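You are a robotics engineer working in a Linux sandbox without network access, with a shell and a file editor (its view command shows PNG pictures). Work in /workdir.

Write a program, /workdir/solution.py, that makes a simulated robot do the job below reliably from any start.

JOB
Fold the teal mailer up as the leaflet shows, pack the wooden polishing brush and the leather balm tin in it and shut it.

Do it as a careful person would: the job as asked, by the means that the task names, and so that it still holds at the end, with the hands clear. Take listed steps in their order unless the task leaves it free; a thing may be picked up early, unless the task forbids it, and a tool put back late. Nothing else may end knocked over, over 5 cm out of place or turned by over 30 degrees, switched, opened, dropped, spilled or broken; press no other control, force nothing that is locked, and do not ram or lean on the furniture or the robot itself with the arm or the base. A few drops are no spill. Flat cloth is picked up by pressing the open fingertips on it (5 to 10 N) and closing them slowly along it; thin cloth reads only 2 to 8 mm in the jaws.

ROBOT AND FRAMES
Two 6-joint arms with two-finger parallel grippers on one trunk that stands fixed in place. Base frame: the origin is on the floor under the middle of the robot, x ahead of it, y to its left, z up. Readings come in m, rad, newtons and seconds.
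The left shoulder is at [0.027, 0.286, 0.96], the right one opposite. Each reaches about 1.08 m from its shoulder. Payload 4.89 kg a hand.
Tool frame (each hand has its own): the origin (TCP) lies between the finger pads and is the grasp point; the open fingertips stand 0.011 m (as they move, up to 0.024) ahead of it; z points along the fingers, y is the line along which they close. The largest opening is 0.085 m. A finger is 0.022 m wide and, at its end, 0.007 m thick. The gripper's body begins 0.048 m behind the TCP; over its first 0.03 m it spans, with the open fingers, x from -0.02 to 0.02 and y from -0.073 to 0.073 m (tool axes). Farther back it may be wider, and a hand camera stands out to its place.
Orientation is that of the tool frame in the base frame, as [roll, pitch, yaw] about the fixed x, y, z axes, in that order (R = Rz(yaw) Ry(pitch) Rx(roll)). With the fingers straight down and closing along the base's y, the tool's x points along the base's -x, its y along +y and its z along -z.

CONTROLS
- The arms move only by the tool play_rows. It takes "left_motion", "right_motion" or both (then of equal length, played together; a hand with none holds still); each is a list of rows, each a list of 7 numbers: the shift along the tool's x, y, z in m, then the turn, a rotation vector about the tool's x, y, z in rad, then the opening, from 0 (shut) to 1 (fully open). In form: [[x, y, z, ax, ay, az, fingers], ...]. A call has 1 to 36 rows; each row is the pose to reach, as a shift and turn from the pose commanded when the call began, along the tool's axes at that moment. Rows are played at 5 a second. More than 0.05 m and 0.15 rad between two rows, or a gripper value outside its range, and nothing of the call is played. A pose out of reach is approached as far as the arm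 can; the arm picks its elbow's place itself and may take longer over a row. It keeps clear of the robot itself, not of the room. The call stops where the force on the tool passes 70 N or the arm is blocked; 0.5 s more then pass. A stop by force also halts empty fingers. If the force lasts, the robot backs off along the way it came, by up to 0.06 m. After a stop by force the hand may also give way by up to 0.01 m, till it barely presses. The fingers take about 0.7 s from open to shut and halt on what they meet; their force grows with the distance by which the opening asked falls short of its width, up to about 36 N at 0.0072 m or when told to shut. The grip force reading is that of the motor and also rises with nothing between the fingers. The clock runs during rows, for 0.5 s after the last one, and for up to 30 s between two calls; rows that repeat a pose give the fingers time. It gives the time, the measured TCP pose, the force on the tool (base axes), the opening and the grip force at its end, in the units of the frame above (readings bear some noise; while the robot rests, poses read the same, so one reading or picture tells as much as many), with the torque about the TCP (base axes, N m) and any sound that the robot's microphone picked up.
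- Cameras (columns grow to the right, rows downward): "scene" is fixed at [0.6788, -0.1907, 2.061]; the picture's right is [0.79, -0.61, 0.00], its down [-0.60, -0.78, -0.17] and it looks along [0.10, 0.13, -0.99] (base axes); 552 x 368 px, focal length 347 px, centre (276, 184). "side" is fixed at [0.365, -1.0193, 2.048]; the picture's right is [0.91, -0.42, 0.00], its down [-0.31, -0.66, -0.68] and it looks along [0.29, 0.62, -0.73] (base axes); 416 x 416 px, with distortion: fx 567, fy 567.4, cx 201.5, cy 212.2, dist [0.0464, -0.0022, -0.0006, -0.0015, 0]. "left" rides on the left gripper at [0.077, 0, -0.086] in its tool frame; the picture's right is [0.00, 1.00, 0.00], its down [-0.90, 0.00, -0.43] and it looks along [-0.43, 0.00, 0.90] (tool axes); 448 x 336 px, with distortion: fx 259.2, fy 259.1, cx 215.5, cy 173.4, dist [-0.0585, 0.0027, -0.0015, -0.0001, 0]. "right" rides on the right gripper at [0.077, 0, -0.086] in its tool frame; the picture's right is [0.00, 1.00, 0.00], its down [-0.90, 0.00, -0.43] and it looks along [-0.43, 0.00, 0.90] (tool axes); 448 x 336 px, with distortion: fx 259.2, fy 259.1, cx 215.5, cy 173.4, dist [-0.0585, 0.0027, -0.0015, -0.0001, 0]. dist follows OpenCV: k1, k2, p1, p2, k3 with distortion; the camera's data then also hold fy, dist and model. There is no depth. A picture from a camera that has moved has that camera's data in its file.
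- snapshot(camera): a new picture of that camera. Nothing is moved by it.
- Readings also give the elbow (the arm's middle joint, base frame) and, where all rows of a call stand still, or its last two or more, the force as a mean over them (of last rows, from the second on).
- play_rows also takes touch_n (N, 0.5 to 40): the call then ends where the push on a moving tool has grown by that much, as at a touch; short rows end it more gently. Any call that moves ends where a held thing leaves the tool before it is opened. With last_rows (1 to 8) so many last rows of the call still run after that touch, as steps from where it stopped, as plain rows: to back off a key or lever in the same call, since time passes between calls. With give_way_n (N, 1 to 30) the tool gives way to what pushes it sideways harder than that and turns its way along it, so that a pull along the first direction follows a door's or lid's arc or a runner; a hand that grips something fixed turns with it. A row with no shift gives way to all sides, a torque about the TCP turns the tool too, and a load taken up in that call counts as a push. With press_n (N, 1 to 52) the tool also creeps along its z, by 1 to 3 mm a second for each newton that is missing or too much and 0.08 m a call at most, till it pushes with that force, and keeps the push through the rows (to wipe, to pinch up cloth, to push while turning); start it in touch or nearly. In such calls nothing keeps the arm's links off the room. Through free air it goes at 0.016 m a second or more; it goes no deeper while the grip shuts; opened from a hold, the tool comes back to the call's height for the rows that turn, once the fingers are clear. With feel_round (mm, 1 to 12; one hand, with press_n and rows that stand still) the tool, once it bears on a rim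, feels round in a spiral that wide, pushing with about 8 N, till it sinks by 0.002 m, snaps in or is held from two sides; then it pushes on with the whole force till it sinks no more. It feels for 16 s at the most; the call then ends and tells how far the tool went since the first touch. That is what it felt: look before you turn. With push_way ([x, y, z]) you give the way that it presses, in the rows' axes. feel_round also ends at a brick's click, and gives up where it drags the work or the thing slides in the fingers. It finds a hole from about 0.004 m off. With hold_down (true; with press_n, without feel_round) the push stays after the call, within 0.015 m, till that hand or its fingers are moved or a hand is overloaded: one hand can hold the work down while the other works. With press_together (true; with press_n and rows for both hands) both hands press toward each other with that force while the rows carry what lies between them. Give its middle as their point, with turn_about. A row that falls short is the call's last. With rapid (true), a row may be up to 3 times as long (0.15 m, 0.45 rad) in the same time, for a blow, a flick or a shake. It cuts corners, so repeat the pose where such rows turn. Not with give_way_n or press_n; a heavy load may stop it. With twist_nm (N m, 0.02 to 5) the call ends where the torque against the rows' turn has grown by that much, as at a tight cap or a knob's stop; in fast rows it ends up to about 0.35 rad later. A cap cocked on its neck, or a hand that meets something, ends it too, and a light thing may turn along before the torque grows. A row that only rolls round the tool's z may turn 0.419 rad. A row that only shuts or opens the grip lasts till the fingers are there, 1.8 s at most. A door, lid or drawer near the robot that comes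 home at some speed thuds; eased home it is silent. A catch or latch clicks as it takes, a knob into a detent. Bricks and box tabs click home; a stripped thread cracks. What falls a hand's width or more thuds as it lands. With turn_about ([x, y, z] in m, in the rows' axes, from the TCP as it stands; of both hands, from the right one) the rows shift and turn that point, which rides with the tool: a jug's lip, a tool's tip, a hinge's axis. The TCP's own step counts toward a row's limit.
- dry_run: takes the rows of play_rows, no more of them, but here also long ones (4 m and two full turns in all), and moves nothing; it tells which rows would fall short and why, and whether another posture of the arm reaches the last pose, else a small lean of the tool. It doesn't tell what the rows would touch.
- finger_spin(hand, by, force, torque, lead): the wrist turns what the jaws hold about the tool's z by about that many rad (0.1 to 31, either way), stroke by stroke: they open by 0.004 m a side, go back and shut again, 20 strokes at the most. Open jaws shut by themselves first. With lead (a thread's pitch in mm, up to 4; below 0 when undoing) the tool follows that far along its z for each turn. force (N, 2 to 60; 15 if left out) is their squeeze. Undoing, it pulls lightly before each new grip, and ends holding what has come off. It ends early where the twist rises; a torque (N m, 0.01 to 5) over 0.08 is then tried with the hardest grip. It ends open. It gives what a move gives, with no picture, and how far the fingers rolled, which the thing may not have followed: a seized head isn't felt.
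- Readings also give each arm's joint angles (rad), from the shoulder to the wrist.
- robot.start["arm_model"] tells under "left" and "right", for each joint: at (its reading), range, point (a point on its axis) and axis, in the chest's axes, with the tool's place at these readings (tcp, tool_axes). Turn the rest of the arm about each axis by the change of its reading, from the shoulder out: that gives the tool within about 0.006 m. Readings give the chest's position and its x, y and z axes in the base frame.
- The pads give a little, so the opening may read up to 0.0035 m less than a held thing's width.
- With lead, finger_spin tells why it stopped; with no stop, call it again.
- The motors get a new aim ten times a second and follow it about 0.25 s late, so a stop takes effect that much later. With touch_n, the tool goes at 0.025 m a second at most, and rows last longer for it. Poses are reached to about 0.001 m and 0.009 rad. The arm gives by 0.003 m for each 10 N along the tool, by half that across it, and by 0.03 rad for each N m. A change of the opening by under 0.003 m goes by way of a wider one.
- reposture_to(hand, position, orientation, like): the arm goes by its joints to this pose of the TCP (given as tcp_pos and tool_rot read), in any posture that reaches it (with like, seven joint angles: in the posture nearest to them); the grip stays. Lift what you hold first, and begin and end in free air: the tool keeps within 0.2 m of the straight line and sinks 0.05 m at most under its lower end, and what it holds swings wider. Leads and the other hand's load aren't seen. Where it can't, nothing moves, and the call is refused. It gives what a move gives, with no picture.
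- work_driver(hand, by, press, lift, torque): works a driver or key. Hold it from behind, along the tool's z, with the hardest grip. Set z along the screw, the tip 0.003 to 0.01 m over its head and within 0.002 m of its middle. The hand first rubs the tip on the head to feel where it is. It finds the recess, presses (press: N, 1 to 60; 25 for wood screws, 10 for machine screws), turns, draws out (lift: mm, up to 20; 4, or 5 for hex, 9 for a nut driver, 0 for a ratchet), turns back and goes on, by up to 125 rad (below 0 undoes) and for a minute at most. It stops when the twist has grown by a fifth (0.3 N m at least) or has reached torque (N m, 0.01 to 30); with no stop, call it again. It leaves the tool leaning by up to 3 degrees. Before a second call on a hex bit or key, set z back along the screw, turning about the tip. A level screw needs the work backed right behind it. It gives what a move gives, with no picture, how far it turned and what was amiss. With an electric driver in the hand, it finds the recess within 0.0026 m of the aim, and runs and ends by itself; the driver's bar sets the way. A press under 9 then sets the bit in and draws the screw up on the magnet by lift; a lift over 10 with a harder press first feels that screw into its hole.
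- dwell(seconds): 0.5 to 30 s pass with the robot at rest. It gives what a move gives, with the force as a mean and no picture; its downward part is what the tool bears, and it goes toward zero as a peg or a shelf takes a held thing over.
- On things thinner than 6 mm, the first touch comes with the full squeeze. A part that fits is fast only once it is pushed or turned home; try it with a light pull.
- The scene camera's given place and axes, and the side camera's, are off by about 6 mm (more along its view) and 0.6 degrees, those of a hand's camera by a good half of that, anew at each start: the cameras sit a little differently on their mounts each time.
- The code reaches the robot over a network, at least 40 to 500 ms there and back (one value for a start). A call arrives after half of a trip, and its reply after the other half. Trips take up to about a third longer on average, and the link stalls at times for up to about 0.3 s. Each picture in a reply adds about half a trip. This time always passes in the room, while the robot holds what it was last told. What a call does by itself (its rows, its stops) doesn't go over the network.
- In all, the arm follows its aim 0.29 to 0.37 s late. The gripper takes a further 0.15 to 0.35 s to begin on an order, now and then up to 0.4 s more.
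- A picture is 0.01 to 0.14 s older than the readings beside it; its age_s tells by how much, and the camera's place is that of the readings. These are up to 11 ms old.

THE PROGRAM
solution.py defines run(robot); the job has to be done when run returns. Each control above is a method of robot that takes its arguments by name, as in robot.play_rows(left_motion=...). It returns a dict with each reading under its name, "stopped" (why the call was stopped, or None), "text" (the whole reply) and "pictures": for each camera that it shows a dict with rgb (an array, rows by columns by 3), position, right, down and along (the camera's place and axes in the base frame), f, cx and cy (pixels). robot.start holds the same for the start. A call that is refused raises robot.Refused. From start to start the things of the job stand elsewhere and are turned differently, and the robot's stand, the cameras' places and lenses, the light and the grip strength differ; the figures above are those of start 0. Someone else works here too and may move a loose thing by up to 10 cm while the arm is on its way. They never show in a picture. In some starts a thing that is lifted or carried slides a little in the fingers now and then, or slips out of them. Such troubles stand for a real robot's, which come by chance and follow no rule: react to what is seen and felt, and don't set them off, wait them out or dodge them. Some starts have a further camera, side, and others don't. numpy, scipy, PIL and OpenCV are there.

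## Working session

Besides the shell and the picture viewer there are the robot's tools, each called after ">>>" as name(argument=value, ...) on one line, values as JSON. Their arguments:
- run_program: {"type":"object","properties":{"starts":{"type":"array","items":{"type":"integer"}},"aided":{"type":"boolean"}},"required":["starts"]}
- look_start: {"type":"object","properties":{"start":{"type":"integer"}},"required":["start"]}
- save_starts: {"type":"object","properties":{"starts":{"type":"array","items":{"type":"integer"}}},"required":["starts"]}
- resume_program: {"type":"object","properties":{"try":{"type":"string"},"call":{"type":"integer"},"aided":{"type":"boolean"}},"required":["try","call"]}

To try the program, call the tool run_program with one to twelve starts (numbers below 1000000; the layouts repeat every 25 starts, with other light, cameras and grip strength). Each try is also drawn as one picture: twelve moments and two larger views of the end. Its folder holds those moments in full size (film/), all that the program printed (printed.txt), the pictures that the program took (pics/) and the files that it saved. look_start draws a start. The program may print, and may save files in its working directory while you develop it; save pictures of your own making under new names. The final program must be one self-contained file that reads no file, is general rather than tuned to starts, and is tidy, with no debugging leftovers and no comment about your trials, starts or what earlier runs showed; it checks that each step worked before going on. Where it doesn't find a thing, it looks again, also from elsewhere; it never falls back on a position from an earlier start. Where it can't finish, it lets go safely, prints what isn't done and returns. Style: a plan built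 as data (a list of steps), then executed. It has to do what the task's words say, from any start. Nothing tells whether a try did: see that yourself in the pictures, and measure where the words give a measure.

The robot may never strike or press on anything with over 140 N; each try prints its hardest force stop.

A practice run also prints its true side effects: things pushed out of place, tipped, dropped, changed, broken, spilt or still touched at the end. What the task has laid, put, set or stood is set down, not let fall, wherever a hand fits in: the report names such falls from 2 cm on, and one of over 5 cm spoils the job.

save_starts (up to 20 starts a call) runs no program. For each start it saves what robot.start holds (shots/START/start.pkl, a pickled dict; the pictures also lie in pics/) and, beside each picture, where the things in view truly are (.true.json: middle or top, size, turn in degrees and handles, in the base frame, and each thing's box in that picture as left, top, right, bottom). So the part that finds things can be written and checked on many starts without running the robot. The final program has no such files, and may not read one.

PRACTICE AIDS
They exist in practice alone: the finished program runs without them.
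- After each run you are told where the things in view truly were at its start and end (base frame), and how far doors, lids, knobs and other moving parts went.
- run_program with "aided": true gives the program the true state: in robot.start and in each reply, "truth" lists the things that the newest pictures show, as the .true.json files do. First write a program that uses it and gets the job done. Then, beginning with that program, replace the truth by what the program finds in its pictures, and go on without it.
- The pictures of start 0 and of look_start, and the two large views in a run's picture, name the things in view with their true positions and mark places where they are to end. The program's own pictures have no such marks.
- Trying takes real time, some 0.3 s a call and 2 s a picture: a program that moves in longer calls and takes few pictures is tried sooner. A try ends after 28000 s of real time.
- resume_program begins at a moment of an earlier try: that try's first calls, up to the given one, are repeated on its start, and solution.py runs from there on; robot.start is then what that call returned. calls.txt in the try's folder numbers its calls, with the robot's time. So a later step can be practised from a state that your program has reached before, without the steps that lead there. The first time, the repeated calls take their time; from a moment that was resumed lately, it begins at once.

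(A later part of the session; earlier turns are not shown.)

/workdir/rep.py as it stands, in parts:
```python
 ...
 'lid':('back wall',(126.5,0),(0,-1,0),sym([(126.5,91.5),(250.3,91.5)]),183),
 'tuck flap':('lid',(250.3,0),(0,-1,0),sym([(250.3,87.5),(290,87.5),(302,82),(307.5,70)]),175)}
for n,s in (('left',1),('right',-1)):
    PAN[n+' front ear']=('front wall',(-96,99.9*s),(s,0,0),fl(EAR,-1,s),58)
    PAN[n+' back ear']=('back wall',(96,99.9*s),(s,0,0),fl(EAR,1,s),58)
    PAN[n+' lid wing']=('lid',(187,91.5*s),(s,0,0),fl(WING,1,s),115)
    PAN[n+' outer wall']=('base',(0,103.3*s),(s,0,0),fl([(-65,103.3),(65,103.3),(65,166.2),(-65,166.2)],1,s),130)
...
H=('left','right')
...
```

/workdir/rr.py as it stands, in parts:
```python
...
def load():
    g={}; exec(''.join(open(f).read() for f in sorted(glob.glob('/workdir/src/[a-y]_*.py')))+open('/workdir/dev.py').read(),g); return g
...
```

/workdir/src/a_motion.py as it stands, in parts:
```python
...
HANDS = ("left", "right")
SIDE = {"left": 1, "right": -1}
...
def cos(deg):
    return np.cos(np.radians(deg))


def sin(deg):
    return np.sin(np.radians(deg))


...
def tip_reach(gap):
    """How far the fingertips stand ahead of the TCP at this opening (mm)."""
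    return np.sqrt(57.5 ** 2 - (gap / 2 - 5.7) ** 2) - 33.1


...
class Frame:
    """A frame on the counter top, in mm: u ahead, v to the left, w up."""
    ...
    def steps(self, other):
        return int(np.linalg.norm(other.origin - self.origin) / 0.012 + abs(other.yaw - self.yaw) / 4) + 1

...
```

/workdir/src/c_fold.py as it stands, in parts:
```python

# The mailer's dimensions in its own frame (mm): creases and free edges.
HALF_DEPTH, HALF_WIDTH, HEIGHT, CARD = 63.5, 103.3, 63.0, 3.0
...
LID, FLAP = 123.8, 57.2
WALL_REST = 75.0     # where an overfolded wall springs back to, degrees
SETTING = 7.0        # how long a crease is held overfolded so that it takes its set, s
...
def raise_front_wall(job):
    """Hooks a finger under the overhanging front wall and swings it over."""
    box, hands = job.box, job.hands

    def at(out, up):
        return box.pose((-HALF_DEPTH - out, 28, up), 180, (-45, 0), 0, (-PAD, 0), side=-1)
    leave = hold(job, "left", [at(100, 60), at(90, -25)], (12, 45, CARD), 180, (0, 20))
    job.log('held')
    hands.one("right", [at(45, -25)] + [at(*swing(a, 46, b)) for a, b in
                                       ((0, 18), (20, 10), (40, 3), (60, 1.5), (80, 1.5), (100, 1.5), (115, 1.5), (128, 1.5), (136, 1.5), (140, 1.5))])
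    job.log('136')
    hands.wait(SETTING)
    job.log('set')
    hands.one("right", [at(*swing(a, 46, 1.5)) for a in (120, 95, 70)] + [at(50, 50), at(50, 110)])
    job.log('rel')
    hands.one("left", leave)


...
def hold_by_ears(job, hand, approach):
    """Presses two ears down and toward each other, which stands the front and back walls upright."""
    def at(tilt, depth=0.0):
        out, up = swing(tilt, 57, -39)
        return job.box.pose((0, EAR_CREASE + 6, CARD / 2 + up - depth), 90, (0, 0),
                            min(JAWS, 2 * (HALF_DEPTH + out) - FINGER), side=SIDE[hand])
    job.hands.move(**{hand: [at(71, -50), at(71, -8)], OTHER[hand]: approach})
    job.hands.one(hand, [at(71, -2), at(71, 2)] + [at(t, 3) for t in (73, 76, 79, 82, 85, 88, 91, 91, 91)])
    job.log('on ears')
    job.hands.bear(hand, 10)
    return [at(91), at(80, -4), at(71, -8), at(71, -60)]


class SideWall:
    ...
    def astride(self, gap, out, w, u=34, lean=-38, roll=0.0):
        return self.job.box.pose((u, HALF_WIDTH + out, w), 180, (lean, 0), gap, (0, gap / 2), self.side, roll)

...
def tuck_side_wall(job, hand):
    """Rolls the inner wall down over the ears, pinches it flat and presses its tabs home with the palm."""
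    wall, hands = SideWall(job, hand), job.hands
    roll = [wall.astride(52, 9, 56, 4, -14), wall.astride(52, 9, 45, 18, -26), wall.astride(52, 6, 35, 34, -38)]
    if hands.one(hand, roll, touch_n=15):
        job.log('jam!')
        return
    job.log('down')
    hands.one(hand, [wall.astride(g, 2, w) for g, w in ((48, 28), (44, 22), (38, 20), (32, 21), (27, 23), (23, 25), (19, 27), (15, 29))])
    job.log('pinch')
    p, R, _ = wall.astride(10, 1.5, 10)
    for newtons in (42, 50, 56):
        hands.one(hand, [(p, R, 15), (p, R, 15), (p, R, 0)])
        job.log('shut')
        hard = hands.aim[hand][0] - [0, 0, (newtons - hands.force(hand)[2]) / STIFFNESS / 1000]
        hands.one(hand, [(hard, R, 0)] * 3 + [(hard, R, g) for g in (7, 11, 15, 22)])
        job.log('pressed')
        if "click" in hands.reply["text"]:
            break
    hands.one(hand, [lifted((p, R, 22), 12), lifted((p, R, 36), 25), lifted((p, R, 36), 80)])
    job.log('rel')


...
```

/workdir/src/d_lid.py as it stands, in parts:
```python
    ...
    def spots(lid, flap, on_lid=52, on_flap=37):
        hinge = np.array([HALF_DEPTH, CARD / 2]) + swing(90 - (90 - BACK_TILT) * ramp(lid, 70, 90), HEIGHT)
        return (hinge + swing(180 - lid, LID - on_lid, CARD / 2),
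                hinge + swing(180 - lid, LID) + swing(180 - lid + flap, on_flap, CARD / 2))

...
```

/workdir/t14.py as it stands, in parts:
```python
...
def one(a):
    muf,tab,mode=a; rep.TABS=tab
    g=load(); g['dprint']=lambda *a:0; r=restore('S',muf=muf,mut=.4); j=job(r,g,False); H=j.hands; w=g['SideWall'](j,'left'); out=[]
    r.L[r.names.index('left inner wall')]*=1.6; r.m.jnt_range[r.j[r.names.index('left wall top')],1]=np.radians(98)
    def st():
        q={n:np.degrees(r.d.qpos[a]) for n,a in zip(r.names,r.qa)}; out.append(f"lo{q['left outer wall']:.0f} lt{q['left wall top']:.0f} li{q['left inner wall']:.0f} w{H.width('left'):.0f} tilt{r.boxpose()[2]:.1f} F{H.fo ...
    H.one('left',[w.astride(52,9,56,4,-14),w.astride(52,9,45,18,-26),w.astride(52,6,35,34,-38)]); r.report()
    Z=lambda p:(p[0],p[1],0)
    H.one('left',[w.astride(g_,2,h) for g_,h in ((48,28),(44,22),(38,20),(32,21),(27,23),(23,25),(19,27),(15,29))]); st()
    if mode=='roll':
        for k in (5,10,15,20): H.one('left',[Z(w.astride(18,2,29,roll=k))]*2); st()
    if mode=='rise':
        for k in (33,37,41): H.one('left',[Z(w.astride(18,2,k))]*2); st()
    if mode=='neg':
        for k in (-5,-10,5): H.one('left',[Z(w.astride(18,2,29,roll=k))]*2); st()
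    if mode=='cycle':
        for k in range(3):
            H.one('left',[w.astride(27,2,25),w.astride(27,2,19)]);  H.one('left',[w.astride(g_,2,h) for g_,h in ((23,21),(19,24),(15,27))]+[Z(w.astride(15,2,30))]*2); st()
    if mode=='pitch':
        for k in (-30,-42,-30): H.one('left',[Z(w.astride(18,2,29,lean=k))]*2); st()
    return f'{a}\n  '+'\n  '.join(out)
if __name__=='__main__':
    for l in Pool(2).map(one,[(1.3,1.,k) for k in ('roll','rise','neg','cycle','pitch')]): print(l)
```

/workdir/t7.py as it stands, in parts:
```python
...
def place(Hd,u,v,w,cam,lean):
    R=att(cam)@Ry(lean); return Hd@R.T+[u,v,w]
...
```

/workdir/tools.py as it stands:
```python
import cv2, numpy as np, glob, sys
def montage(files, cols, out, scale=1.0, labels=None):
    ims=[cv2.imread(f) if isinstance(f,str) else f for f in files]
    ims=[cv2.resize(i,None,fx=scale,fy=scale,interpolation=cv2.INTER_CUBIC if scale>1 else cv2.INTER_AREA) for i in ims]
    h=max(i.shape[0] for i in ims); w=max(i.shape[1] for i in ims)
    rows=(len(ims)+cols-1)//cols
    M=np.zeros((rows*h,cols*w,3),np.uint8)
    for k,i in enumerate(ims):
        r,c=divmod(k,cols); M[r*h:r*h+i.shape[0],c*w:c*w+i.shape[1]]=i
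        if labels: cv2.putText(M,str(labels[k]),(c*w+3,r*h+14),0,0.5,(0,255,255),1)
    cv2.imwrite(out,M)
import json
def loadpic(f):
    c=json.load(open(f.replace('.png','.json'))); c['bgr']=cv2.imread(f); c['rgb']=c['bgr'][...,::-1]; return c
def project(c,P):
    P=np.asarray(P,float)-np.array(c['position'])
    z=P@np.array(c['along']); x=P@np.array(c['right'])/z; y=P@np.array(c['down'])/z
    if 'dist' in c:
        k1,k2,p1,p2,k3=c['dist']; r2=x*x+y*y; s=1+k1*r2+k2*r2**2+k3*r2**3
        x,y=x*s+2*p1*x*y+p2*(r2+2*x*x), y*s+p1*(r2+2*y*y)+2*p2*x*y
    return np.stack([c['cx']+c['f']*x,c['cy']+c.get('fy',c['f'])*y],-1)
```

```bash
cd /workdir && python3 - <<'E'
s=open('t14.py').read()
s=s.replace("    return f'{a}","""    if mode[0]=='w':
        for k in range(3):
            H.one('left',[Z(w.astride(16,2,29,lean=l,roll=q)) for l,q in {'w1':((-30,-6),(-43,-6),(-30,5),(-38,0)),'w2':((-30,0),(-44,0),(-30,0),(-38,0)),'w3':((-38,-8),(-38,6),(-30,0),(-44,0),(-38,0))}[mode]]); st()
    return f'{a}""").replace("[(1.3,1.,k) for k in ('roll','rise','neg','cycle','pitch')]","[(m,t,k) for m,t in ((1.3,1.),(1.5,1.4)) for k in ('w1','w2','w3')]")
open('t14.py','w').write(s)
E
python3 t14.py
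```

```text
(1.3, 1.0, 'w1')
  lo91 lt92 li72 w21 tilt0.3 F[-6. -3.  5.] 
  lo91 lt77 li95 w15 tilt0.0 F[-5.  0.  6.] 
  lo91 lt72 li109 w9 tilt0.1 F[-6.  4.  3.] 
  lo91 lt71 li109 w9 tilt0.5 F[-5.  4.  2.] 
(1.3, 1.0, 'w2')
  lo91 lt92 li72 w21 tilt0.3 F[-6. -3.  5.] 
  lo91 lt80 li90 w16 tilt0.1 F[-4.  4.  6.] 
  lo91 lt73 li103 w12 tilt0.0 F[-5.  4.  6.] 
  lo91 lt72 li108 w9 tilt0.1 F[-5.  6.  3.] 
(1.3, 1.0, 'w3')
  lo91 lt92 li72 w21 tilt0.3 F[-6. -3.  5.] 
  lo91 lt75 li98 w14 tilt0.0 F[-6.  0.  6.] 
  lo91 lt72 li108 w9 tilt0.0 F[-5.  5.  4.] 
  lo91 lt72 li109 w9 tilt0.1 F[-5.  4.  2.] 
(1.5, 1.4, 'w1')
  lo91 lt93 li70 w21 tilt0.0 F[-6. -4.  6.] 
  lo91 lt81 li89 w17 tilt0.0 F[-4.  1.  8.] 
  lo91 lt74 li101 w12 tilt0.0 F[-5.  0.  7.] 
  lo91 lt72 li108 w9 tilt0.1 F[-4.  5.  6.] 
(1.5, 1.4, 'w2')
  lo91 lt93 li70 w21 tilt0.0 F[-6. -4.  6.] 
  lo91 lt83 li85 w18 tilt0.1 F[-4.  4.  8.] 
  lo91 lt76 li96 w15 tilt0.0 F[-4.  2.  9.] 
  lo91 lt73 li102 w12 tilt0.0 F[-4.  5.  7.] 
(1.5, 1.4, 'w3')
  lo91 lt93 li70 w21 tilt0.0 F[-6. -4.  6.] 
  lo91 lt81 li87 w17 tilt0.0 F[-4.  0.  8.] 
  lo91 lt75 li98 w14 tilt0.0 F[-5.  0.  9.] 
  lo91 lt72 li108 w9 tilt0.0 F[-4.  5.  6.] 
```

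```bash
cd /workdir && python3 -c "
from tools import *; import pickle
ims=[];lab=[]
for s,k,c in ((1,18,'right'),(5,19,'right'),(16,22,'left'),(12,23,'left'),(20,23,'right'),(23,20,'right'),(16,5,'left'),(1,4,'left'),(20,2,'right')):
    d=pickle.load(open(f'runs/030_start{s}/look{k:02d}.pkl','rb')); ims.append(d['pictures'][c]['rgb'][...,::-1].copy()); lab.append(f'{s} {k}'+d['tag'])
montage(ims,3,'v/a.png',labels=lab)"
```

```text
(no output)
```

View /workdir/v/a.png

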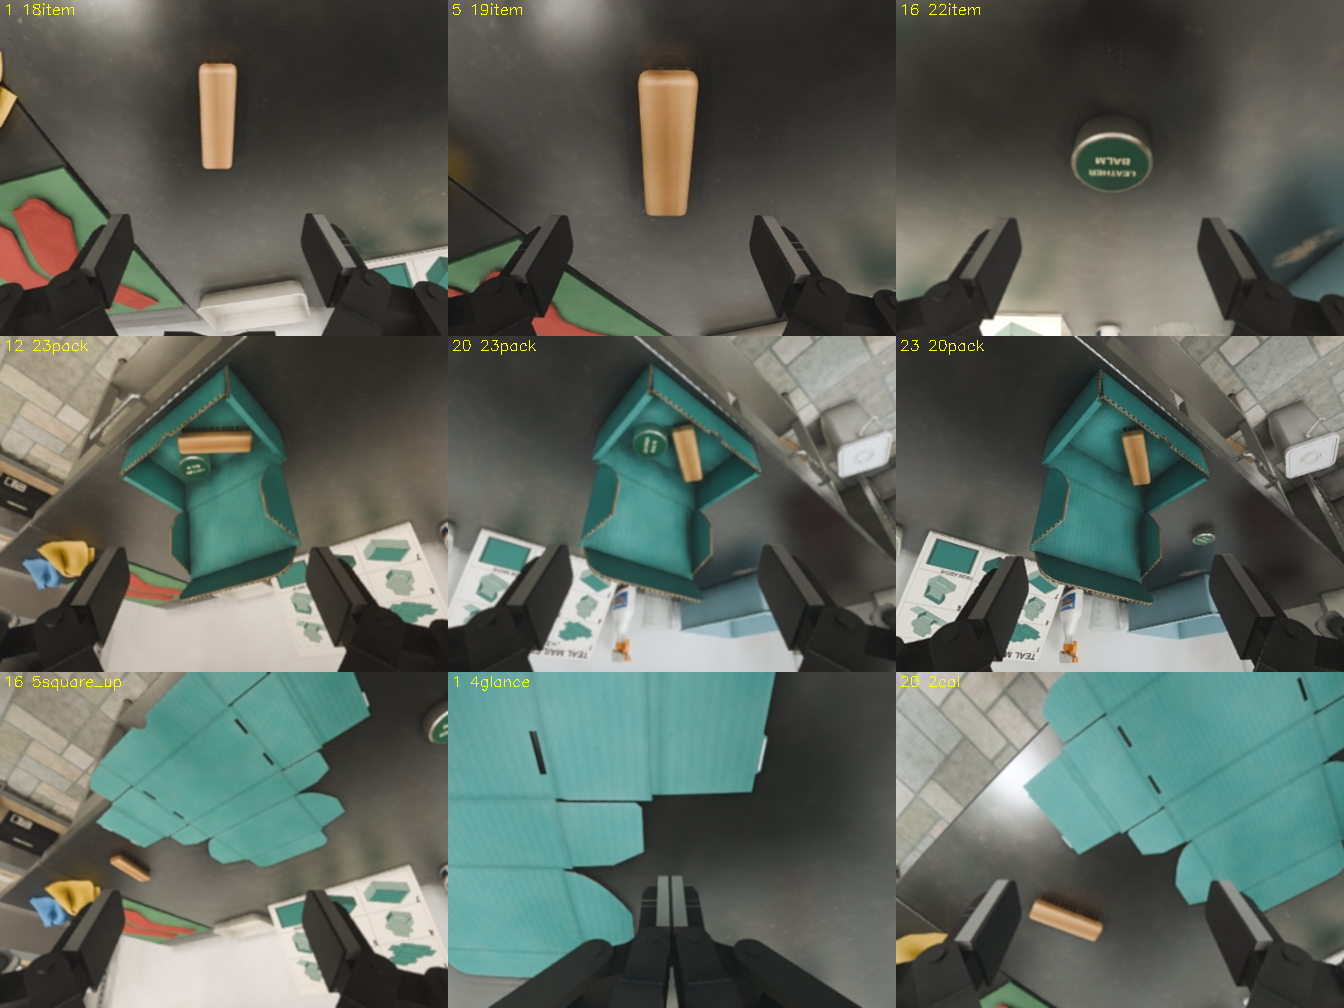

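```bash
cd /workdir && cat > t15.py <<'E'
import json,glob,pickle,numpy as np,cv2
from tools import project
out={}
def add(k,c,P,r=1):
    x,y=project(c,P).round().astype(int); h,w=c['rgb'].shape[:2]
    if r<=x<w-r and r<=y<h-r:
        p=np.median(c['rgb'][y-r:y+r+1,x-r:x+r+1].reshape(-1,3),0).astype(float); out.setdefault(k,[]).append([p[1],(p[1]-p[0])/(p[1]+p[0]+10),(p[1]-p[2])/(p[1]+p[2]+10)])
for n in range(25):
    T={}
    for f in glob.glob(f'shots/{n}/pics/*.true.json'):
        d=json.load(open(f)); d=d['things'] if isinstance(d,dict) else d; T.update({t['name']:t for t in d})
    s=pickle.load(open(f'shots/{n}/start.pkl','rb'))
    for cam,c in s['pictures'].items():
        k='hand' if cam in('left','right') else cam
        add(k+' teal',c,np.add(T['teal mailer']['centre'],[.03,.03,0])); add(k+' counter',c,[.8,.42,.82])
        img=c['rgb'].astype(float); m=img.reshape(-1,3); m=m[(m.min(1)>40)&(m.max(1)<250)]; q=np.median(np.c_[(m[:,1]-m[:,0])/(m[:,1]+m[:,0]+10),(m[:,1]-m[:,2])/(m[:,1]+m[:,2]+10)],0); out.setdefault(k+' median',[]).append([0,*q])
for d in glob.glob('runs/030_start*'):
    if d.endswith('t8'): continue
    for k in (18,19,21,22,23):
        L=pickle.load(open(f'{d}/look{k}.pkl','rb')); T=L['truth']
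        for cam,c in L['pictures'].items():
            kk=('hand' if cam!='scene' else cam)+(' in' if k==23 else '')
            if 'wooden polishing brush' in T and k in(18,19,23): add(kk+' wood',c,np.add(T['wooden polishing brush']['centre'],[0,0,.014]))
            if 'leather balm tin' in T and k in (21,22,23) and cam!='scene':
                for a in (0,2,4): add(kk+' green',c,np.add(T['leather balm tin']['centre'],[.016*np.cos(a),.016*np.sin(a),.012]))
            if k==23: add(kk+' teal',c,np.add(T['teal mailer']['centre'],[.04,.06,0]))
for k,v in sorted(out.items()): print(k,len(v),*[np.percentile(np.array(v)[:,i],[3,15,50,85,97]).round(2 if i else 0) for i in range(3)])
E
python3 t15.py
```

```text
hand counter 25 [ 39.  46.  65. 122. 141.] [-0.03 -0.02  0.    0.02  0.03] [0.01 0.02 0.04 0.05 0.06]
hand green 42 [60. 64. 72. 81. 91.] [0.13 0.17 0.26 0.33 0.35] [0.1  0.12 0.14 0.15 0.17]
hand in green 42 [ 66.  71.  84. 123. 168.] [0.06 0.1  0.33 0.37 0.4 ] [0.08 0.1  0.13 0.15 0.17]
hand in teal 14 [ 68. 104. 126. 144. 148.] [-0.18 -0.16 -0.12 -0.09  0.03] [0.12 0.19 0.21 0.27 0.31]
hand in wood 14 [106. 115. 124. 136. 159.] [-0.18 -0.18 -0.15 -0.13 -0.12] [0.18 0.21 0.25 0.31 0.32]
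hand median 50 [0. 0. 0. 0. 0.] [-0.04 -0.03 -0.01  0.    0.02] [0.02 0.03 0.04 0.06 0.07]
hand teal 46 [ 36.  45. 142. 162. 175.] [-0.02 -0.01  0.21  0.26  0.28] [0.01 0.02 0.03 0.05 0.06]
hand wood 14 [123. 126. 142. 153. 156.] [-0.17 -0.16 -0.14 -0.13 -0.12] [0.17 0.18 0.2  0.23 0.24]
scene counter 25 [50. 55. 63. 72. 78.] [-0.04 -0.03 -0.01  0.    0.01] [0.02 0.03 0.04 0.06 0.07]
scene in teal 7 [ 48.  64.  76. 115. 116.] [-0.17 -0.14  0.01  0.29  0.35] [0.02 0.03 0.18 0.25 0.27]
scene in wood 7 [110. 124. 135. 143. 151.] [-0.17 -0.14 -0.1  -0.06 -0.04] [0.13 0.14 0.17 0.21 0.24]
scene median 25 [0. 0. 0. 0. 0.] [-0.04 -0.02 -0.01  0.    0.01] [0.02 0.03 0.03 0.06 0.07]
scene teal 25 [121. 130. 145. 154. 166.] [0.23 0.26 0.29 0.31 0.32] [0.01 0.02 0.03 0.05 0.06]
side counter 21 [41. 42. 54. 67. 81.] [-0.07 -0.04 -0.02  0.    0.02] [0.   0.01 0.03 0.05 0.06]
side median 25 [0. 0. 0. 0. 0.] [-0.04 -0.02 -0.01  0.01  0.02] [0.01 0.01 0.03 0.05 0.06]
side teal 25 [126. 138. 143. 154. 161.] [0.24 0.26 0.28 0.31 0.34] [-0.    0.01  0.02  0.05  0.06]
```

```bash
cd /workdir && python3 - <<'E'
s=open('src/c_fold.py').read()
a=s.index("# The mailer's dimensions"); b=s.index("WALL_REST =")
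s=s[:a]+s[b:]
open('src/c_fold.py','w').write(s)
E
cat > src/b_sight.py <<'E'


# The mailer's dimensions in its own frame (mm): u toward the lid, v to the left.
HALF_DEPTH, HALF_WIDTH, HEIGHT, CARD = 63.5, 103.3, 63.0, 3.0
EAR_CREASE, WING_CREASE, LID, FLAP = 100.0, 91.5, 123.8, 57.2


def blank():
    """The sheet's panels, parents first: name -> (parent, point on the crease, its axis, outline, edges that are creases)."""
    def whole(half):
        return half + [(u, -v) for u, v in half[::-1]]
    panels = {
        "base": (None, (0, 0), (0, 1), whole([(-63.5, 103.3), (63.5, 103.3)]), (0, 1, 2, 3)),
        "front wall": ("base", (-63.5, 0), (0, 1), whole([(-127, 100), (-63.5, 100)]), (0, 1, 2)),
        "back wall": ("base", (63.5, 0), (0, -1), whole([(63.5, 100), (126.5, 100)]), (0, 1, 2, 3)),
        "lid": ("back wall", (126.5, 0), (0, -1), whole([(126.5, 91.5), (250.3, 91.5)]), (0, 1, 2, 3)),
        "tuck flap": ("lid", (250.3, 0), (0, -1), whole([(250.3, 87.5), (292, 87.5), (302.5, 82), (307.5, 71)]), (7,))}
    ear = [(67, 100), (67, 156), (70, 159.5), (109, 159.5), (122, 136), (124.5, 100)]
    wing = [(128, 91.5), (135, 111.5), (150, 128), (165, 138), (182, 146), (225, 146), (243, 91.5)]
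    for hand, side in SIDE.items():
        for name, parent, outline, creases in (
                ("front ear", "front wall", [(-u, v) for u, v in ear], (5,)),
                ("back ear", "back wall", ear, (5,)),
                ("wing", "lid", wing, (6,)),
                ("outer wall", "base", [(-65, 103.3), (-65, 166.2), (65, 166.2), (65, 103.3)], (1, 3)),
                ("wall top", hand + " outer wall", [(-61, 166.2), (-61, 172.9), (61, 172.9), (61, 166.2)], (1, 3)),
                ("inner wall", hand + " wall top", [(-61, 172.9), (-58, 233.3), (58, 233.3), (61, 172.9)], (3,))):
            outline = [(u, side * v) for u, v in outline]
            panels[f"{hand} {name}"] = (parent, outline[0], (side, 0), outline, creases)
    return panels


class Mailer:
    """The mailer's shape for a given state: a dict of its place (x, y, z, yaw) and of each crease's angle."""

    def __init__(self):
        self.panels = blank()
        self.names = list(self.panels)
        self.outlines, samples = [], []
        self.borders = np.zeros((len(self.names), 8, 3))
        for k, (_, _, _, outline, creases) in enumerate(self.panels.values()):
            corners = np.array(outline, float)
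            self.outlines.append(corners)
            for e, (a, b) in enumerate(zip(corners, np.roll(corners, -1, 0))):
                length = np.linalg.norm(b - a)
                normal = np.array([b[1] - a[1], a[0] - b[0]]) / length
                normal *= np.sign(normal @ (a - corners.mean(0)))
                self.borders[k, e] = *normal, -normal @ a
                count = int(length / 7)
                samples += [(*(a + (b - a) * (i + 0.5) / count), *normal, k, e not in creases) for i in range(count)]
        samples = np.array(samples)
        self.spots, self.normals = samples[:, :2], samples[:, 2:4]
        self.owner, self.cut = samples[:, 4].astype(int), samples[:, 5] > 0

    def placed(self, state):
        """Each panel's rotation and shift, which take its place in the flat sheet (mm) to the base frame (mm)."""
        turns = Rotation.from_rotvec([np.radians(state.get(name, 0.0)) * np.array([*panel[2], 0])
                                      for name, panel in self.panels.items()]).as_matrix()
        R, t = np.empty((len(turns), 3, 3)), np.empty((len(turns), 3))
        R[0] = Frame(0, 0, 0, state["yaw"]).R
        t[0] = state["x"], state["y"], state["z"] + CARD / 2
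        for k, (parent, pivot, *_) in list(enumerate(self.panels.values()))[1:]:
            p = self.names.index(parent)
            R[k] = R[p] @ turns[k]
            t[k] = t[p] + (R[p] - R[k])[:, :2] @ pivot
        return R, t

    def edge_points(self, R, t, eye, chosen=slice(None)):
        """The sampled edge points, on the face that is turned to the eye."""
        face = np.sign(np.einsum("ki,ki->k", eye - t, R[:, :, 2])) * CARD / 2
        owner = self.owner[chosen]
        return np.einsum("nij,nj->ni", R[owner], np.c_[self.spots[chosen], face[owner]]) + t[owner]

    def hits(self, R, t, eye, points):
        """Where the line of sight through each point meets each panel, 1 being at the point; infinite for a miss."""
        start = np.einsum("kij,ki->kj", R, eye - t)[:, None]
        way = (points - eye) @ R
        share = -start[..., 2] / np.where(abs(way[..., 2]) < 1e-9, 1e-9, way[..., 2])
        flat = start[..., :2] + share[..., None] * way[..., :2]
        outside = flat @ self.borders[..., :2].transpose(0, 2, 1) + self.borders[:, None, :, 2]
        return np.where((outside.max(2) <= 0) & (share > 0), share, np.inf)

    def contour(self, state, view):
        """The samples at which the teal should end in this view: their numbers, pixels and outward directions."""
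        R, t = self.placed(state)
        eye = view.eye(state)
        points = self.edge_points(R, t, eye)
        sight = points - eye
        far = np.linalg.norm(sight, axis=1)
        sight /= far[:, None]
        normals = np.einsum("nij,nj->ni", R[self.owner][:, :, :2], self.normals)
        across = np.cross(np.cross(R[self.owner][:, :, 2], normals), sight)
        across *= (np.sign(np.sum(across * normals, 1)) / (np.linalg.norm(across, axis=1) + 1e-9))[:, None]
        step = across * (2.5 * far / view.focal)[:, None]
        inner, outer = (self.hits(R, t, eye, points + way * step) for way in (-1, 1))
        shown = (inner.argmin(0) == self.owner) & np.isfinite(inner.min(0))
        raw_edge = self.cut & (np.sum(normals * sight, 1) < -0.45) & (outer.min(0) > 1 + 12 / far)
        pixels = view.project(points, state)
        outward = view.project(points + step, state) - pixels
        chosen = np.flatnonzero(shown & (np.isinf(outer.min(0)) | raw_edge) & view.sees(pixels))
        return chosen, pixels[chosen], outward[chosen] / np.linalg.norm(outward[chosen], axis=1)[:, None]

    def silhouette(self, state, view):
        R, t = self.placed(state)
        return view.draw([outline @ R[k, :, :2].T + t[k] for k, outline in enumerate(self.outlines)], state)


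class View:
    """A picture with its camera's geometry and its colours, balanced to a neutral grey. Lengths are in mm."""

    def __init__(self, name, picture, gap=None):
        self.name, self.focal = name, picture["f"]
        self.place = np.array(picture["position"]) * 1000
        self.axes = np.array([picture[k] for k in ("right", "down", "along")])
        self.matrix = np.array([[self.focal, 0, picture["cx"]], [0, picture.get("fy", self.focal), picture["cy"]], [0, 0, 1]])
        self.dist = np.array(picture.get("dist", np.zeros(5)), float)
        rgb = picture["rgb"].astype(np.float32)
        grey = rgb[(np.ptp(rgb, axis=2) < 0.22 * rgb.max(2)) & (rgb.min(2) > 35) & (rgb.max(2) < 245)]
        if len(grey) > 500:
            rgb = rgb / np.median(grey / grey[:, 1:2], axis=0)
        red, green, blue = cv2.split(cv2.GaussianBlur(rgb, (0, 0), 0.6))
        self.bright, self.tint = green, green - red
        self.cool, self.warm = self.tint / (green + red + 10), (green - blue) / (green + blue + 10)
        self.teal = (self.cool > 0.13) & (abs(self.warm) < 0.08)
        self.free = np.ones(green.shape, bool) if gap is None else ~self.fingers(gap)

    def fingers(self, gap):
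        """Where the hand's own fingers stand in its camera's picture."""
        tip = tip_reach(gap)
        axes = np.array([[0, 1, 0], [-0.902, 0, -0.432], [-0.432, 0, 0.902]])
        parts = [[(x * a, side * y, z) for x, y, z in part for a in (1, -1)] for side in (1, -1) for part in (
            [(13, gap / 2 - 2, tip + 2), (13, gap / 2 + 10, tip + 2), (16, gap / 2 - 3, tip - 42), (16, gap / 2 + 16, tip - 36)],
            [(17, gap / 2 + 14, tip - 30), (17, gap / 2 + 35, tip - 44), (21, gap / 2 - 3, tip - 40), (22, 0, -50), (22, 70, -62)])]
        return self.draw([(np.array(part) - [77, 0, -86]) @ axes.T @ self.axes + self.place for part in parts], {})

    def mount(self, state):
        """The small shift (mm) and turn (degrees) by which this camera sits off its given place."""
        return np.array([state.get((self.name, k), 0.0) for k in range(6)])

    def eye(self, state):
        return self.place + self.mount(state)[:3] @ self.axes

    def turned(self, state):
        return Rotation.from_rotvec(self.mount(state)[3:], degrees=True).as_matrix() @ self.axes

    def project(self, points, state):
        seen = (points - self.eye(state)) @ self.turned(state).T
        x, y = np.clip(seen[:, :2] / np.maximum(seen[:, 2:], 1), -1.6, 1.6).T
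        k1, k2, p1, p2, k3 = self.dist
        r2 = x * x + y * y
        bend = 1 + r2 * (k1 + r2 * (k2 + r2 * k3))
        bent = np.c_[x * bend + 2 * p1 * x * y + p2 * (r2 + 2 * x * x), y * bend + p1 * (r2 + 2 * y * y) + 2 * p2 * x * y]
        return bent * self.matrix.diagonal()[:2] + self.matrix[:2, 2]

    def ground(self, pixels, height, state):
        """The points at this height that the pixels show."""
        flat = cv2.undistortPoints(np.array(pixels, float).reshape(-1, 1, 2), self.matrix, self.dist)[:, 0]
        rays, eye = np.c_[flat, np.ones(len(flat))] @ self.turned(state), self.eye(state)
        return eye + rays * ((height - eye[2]) / np.minimum(rays[:, 2:], -0.05))

    def draw(self, parts, state):
        """The mask of these convex parts, each given by its corners."""
        mask = np.zeros(self.bright.shape, np.uint8)
        pixels = np.round(self.project(np.concatenate(parts), state) * 16).astype(np.int32)
        for part in np.split(pixels, np.cumsum([len(p) for p in parts])[:-1]):
            cv2.fillConvexPoly(mask, cv2.convexHull(part), 1, shift=4)
        return mask > 0

    def sees(self, pixels):
        size = self.free.shape[::-1]
        x, y = np.clip(pixels, 0, np.subtract(size, 1)).round().astype(int).T
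        return np.all((pixels > 3) & (pixels < np.subtract(size, 4)), axis=1) & self.free[y, x]

    def profile(self, image, pixels, outward, offsets):
        """The image's values along a short line through each pixel."""
        at = (pixels[:, None] + outward[:, None] * offsets[:, None]).astype(np.float32)
        return cv2.remap(image, at[..., 0], at[..., 1], cv2.INTER_LINEAR, borderMode=cv2.BORDER_REPLICATE)

    def teal_edge(self, pixels, outward, reach):
        """How far outward of each pixel the teal ends, the nearest such place within reach; NaN where there is none."""
        if not len(pixels):
            return np.zeros(0)
        offsets = np.arange(-reach - 2.5, reach + 2.6, 0.5)
        tint, cool = (self.profile(image, pixels, outward, offsets) for image in (self.tint, self.cool))
        n, rows = len(offsets), np.arange(len(pixels))
        fall = tint[:, 2:n - 4] - tint[:, 4:n - 2]
        before, here, after = fall[:, 1:-3], fall[:, 2:-2], fall[:, 3:-1]
        inside, outside = cool[:, :n - 10], np.minimum(cool[:, 7:n - 3], cool[:, 10:])
        good = (here >= before) & (here > after) & (here > 2) & (inside > 0.13) & (outside < 0.55 * inside)
        best = np.where(good, abs(offsets[5:-5]), np.inf).argmin(1)
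        before, here, after = before[rows, best], here[rows, best], after[rows, best]
        fine = 0.25 * (after - before) / np.maximum(2 * here - before - after, 1e-6)
        return np.where(good[rows, best], offsets[5:-5][best] + fine, np.nan)


MAILER = Mailer()


def overlap(state, views):
    """How well the mailer's silhouette covers the teal and nothing else."""
    score = 0.0
    for view in views:
        mask = MAILER.silhouette(state, view) & view.free
        teal = np.count_nonzero(mask & view.teal)
        score += (teal - 0.7 * (np.count_nonzero(mask) - teal)) * (np.linalg.norm(view.place[2] - state["z"]) / view.focal) ** 2
    return score


def evidence(state, views, reach=2.0):
    """For each panel, how many of the edge samples that should show do, and how many should."""
    counts = np.zeros((2, len(MAILER.names)))
    for view in views:
        chosen, pixels, outward = MAILER.contour(state, view)
        found = np.isfinite(view.teal_edge(pixels, outward, reach))
        counts += [np.bincount(MAILER.owner[chosen], weights, len(MAILER.names)) for weights in (found, None)]
    return counts


def climb(state, score, steps, rounds=4):
    """Improves the score by trying each of the steps both ways, with ever smaller ones."""
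    best = score(state)
    for size in 0.5 ** np.arange(rounds):
        improved = True
        while improved:
            improved = False
            for trial in [{**state, key: state[key] + way * size * step} for key, step in steps.items() for way in (1, -1)]:
                value = score(trial)
                if value > best:
                    state, best, improved = trial, value, True
    return state


def refine(state, views, spread, reaches=(9, 6, 4, 3, 2, 2)):
    """Pulls the model's edges onto those in the pictures. `spread` names what is free, and how far it is likely to be off."""
    keys, prior, stiffness = list(spread), state, 1 / np.array(list(spread.values()), float) ** 2

    def offsets(trial, matches):
        R, t = MAILER.placed(trial)
        return np.concatenate([np.sum((view.project(MAILER.edge_points(R, t, view.eye(trial), chosen), trial) - seen) * outward, 1)
                               for view, chosen, seen, outward in matches])
    for reach in reaches:
        matches = []
        for view in views:
            chosen, pixels, outward = MAILER.contour(state, view)
            shift = view.teal_edge(pixels, outward, reach)
            found = np.isfinite(shift)
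            matches.append((view, chosen[found], (pixels + outward * shift[:, None])[found], outward[found]))
        error = offsets(state, matches)
        slope = np.array([offsets({**state, key: state.get(key, 0.0) + 0.1}, matches) - error for key in keys]).T / 0.1
        drift = np.array([state.get(key, 0.0) - prior.get(key, 0.0) for key in keys])
        step = np.zeros(len(keys))
        for _ in range(5):
            weight = 0.5 / (1 + ((error + slope @ step) / (0.3 * reach)) ** 2)
            step = -np.linalg.solve(slope.T @ (slope * weight[:, None]) + np.diag(stiffness), slope.T @ (weight * error) + stiffness * drift)
        state = {**state, **{key: state.get(key, 0.0) + d for key, d in zip(keys, step)}}
    return state
E
cat > vt.py <<'E'
import pickle,glob,numpy as np,cv2,time,json
from rr import load
from tools import montage
g=load(); globals().update({k:v for k,v in g.items() if not k.startswith('__')})
TN={n:'teal mailer '+n.replace('wing','lid wing') for n in MAILER.names}
def look(d,k,cams=('left','right')):
    L=pickle.load(open(f'{d}/look{k:02d}.pkl','rb'))
    return L,[View(c,p,L['reply'][c+'_width']*1000 if c in HANDS else None) for c,p in L['pictures'].items() if c in cams]
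def tstate(T):
    m=T['teal mailer']; s=dict(x=m['centre'][0]*1000,y=m['centre'][1]*1000,z=820.,yaw=m['yaw']+90.)
    s.update({n:T[t]['now'] for n,t in TN.items() if t in T and n!='base'}); return s
def show(L,v,state,S=1.5):
    im=cv2.resize(L['pictures'][v.name]['rgb'][...,::-1].copy(),None,fx=S,fy=S,interpolation=cv2.INTER_CUBIC)
    fr=cv2.resize(v.free.astype(np.uint8),im.shape[1::-1],interpolation=0)==0; im[fr,2]=np.clip(im[fr,2].astype(int)+50,0,255)
    c,p,o=MAILER.contour(state,v); e=v.teal_edge(p,o,2)
    for q,x in zip(p,e): cv2.circle(im,tuple(np.round(((q+.5)*S-.5)*16).astype(int)),20,(0,0,255) if np.isnan(x) else (0,255,255),-1,cv2.LINE_AA,4)
    return im
E
cat > t16.py <<'E'
from vt import *
res=[]
for d in sorted(glob.glob('runs/030_start*')):
    V=[];Ls=[]
    for k in (1,2,3):
        L,v=look(d,k,('left','right','scene')); V+=v; Ls+=[L]*len(v)
    t=tstate(L['truth']); s=dict(t); s['x']+=4; s['yaw']+=1; t0=time.time()
    sp=dict(x=50,y=50,yaw=20)
    for c,(a,b) in dict(left=(2.5,.25),right=(2.5,.25),scene=(6,.5)).items(): sp.update({(c,k):a if k<3 else b for k in range(6)})
    s=refine(s,V,sp); e=evidence(s,V)
    s2=refine(s,V,{**sp,'z':20},(2,2))
    print(d[-7:],[round(s[k]-t[k],1) for k in('x','y','yaw')],'z',round(s2['z']-820,1),e.sum(1),*[np.round([s[c,k] for k in range(6)],2) for c in HANDS],round(time.time()-t0,1))
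    pickle.dump(s,open(f'v/cal{d.split("start")[1]}.pk','wb'))
    for v in V[:-1]:
        c,p,o=MAILER.contour(s,v); x=v.teal_edge(p,o,3); far=np.linalg.norm(MAILER.edge_points(*MAILER.placed(s),v.eye(s),c)-v.eye(s),axis=1)/v.focal; res+=list(zip(c,x*far))
montage([show(Ls[i],V[i],s) for i in (0,3,4,6)],2,'v/a.png')
res=np.array(res); key={}
for c,x in res:
    c=int(c); n=MAILER.names[MAILER.owner[c]]; N=MAILER.normals[c].round(2)*[1,-1 if 'right' in n else 1]+0; key.setdefault((n.replace('left ','').replace('right ',''),tuple(N.tolist())),[]).append(x)
for k,v in key.items():
    if len(v)>30: print(k,len(v),round(np.nanmedian(v),1),round(np.isnan(v).mean(),2),end=' | ')
E
python3 t16.py
```

```text
Traceback (most recent call last):
  File "/workdir/t16.py", line 6, in <module>
    L,v=look(d,k,('left','right','scene')); V+=v; Ls+=[L]*len(v)
        ~~~~^^^^^^^^^^^^^^^^^^^^^^^^^^^^^^
  File "/workdir/vt.py", line 8, in look
    return L,[View(c,p,L['reply'][c+'_width']*1000 if c in HANDS else None) for c,p in L['pictures'].items() if c in cams]
                       ~~~~~~~~~~^^^^^^^^^^^^
KeyError: 'left_width'
```

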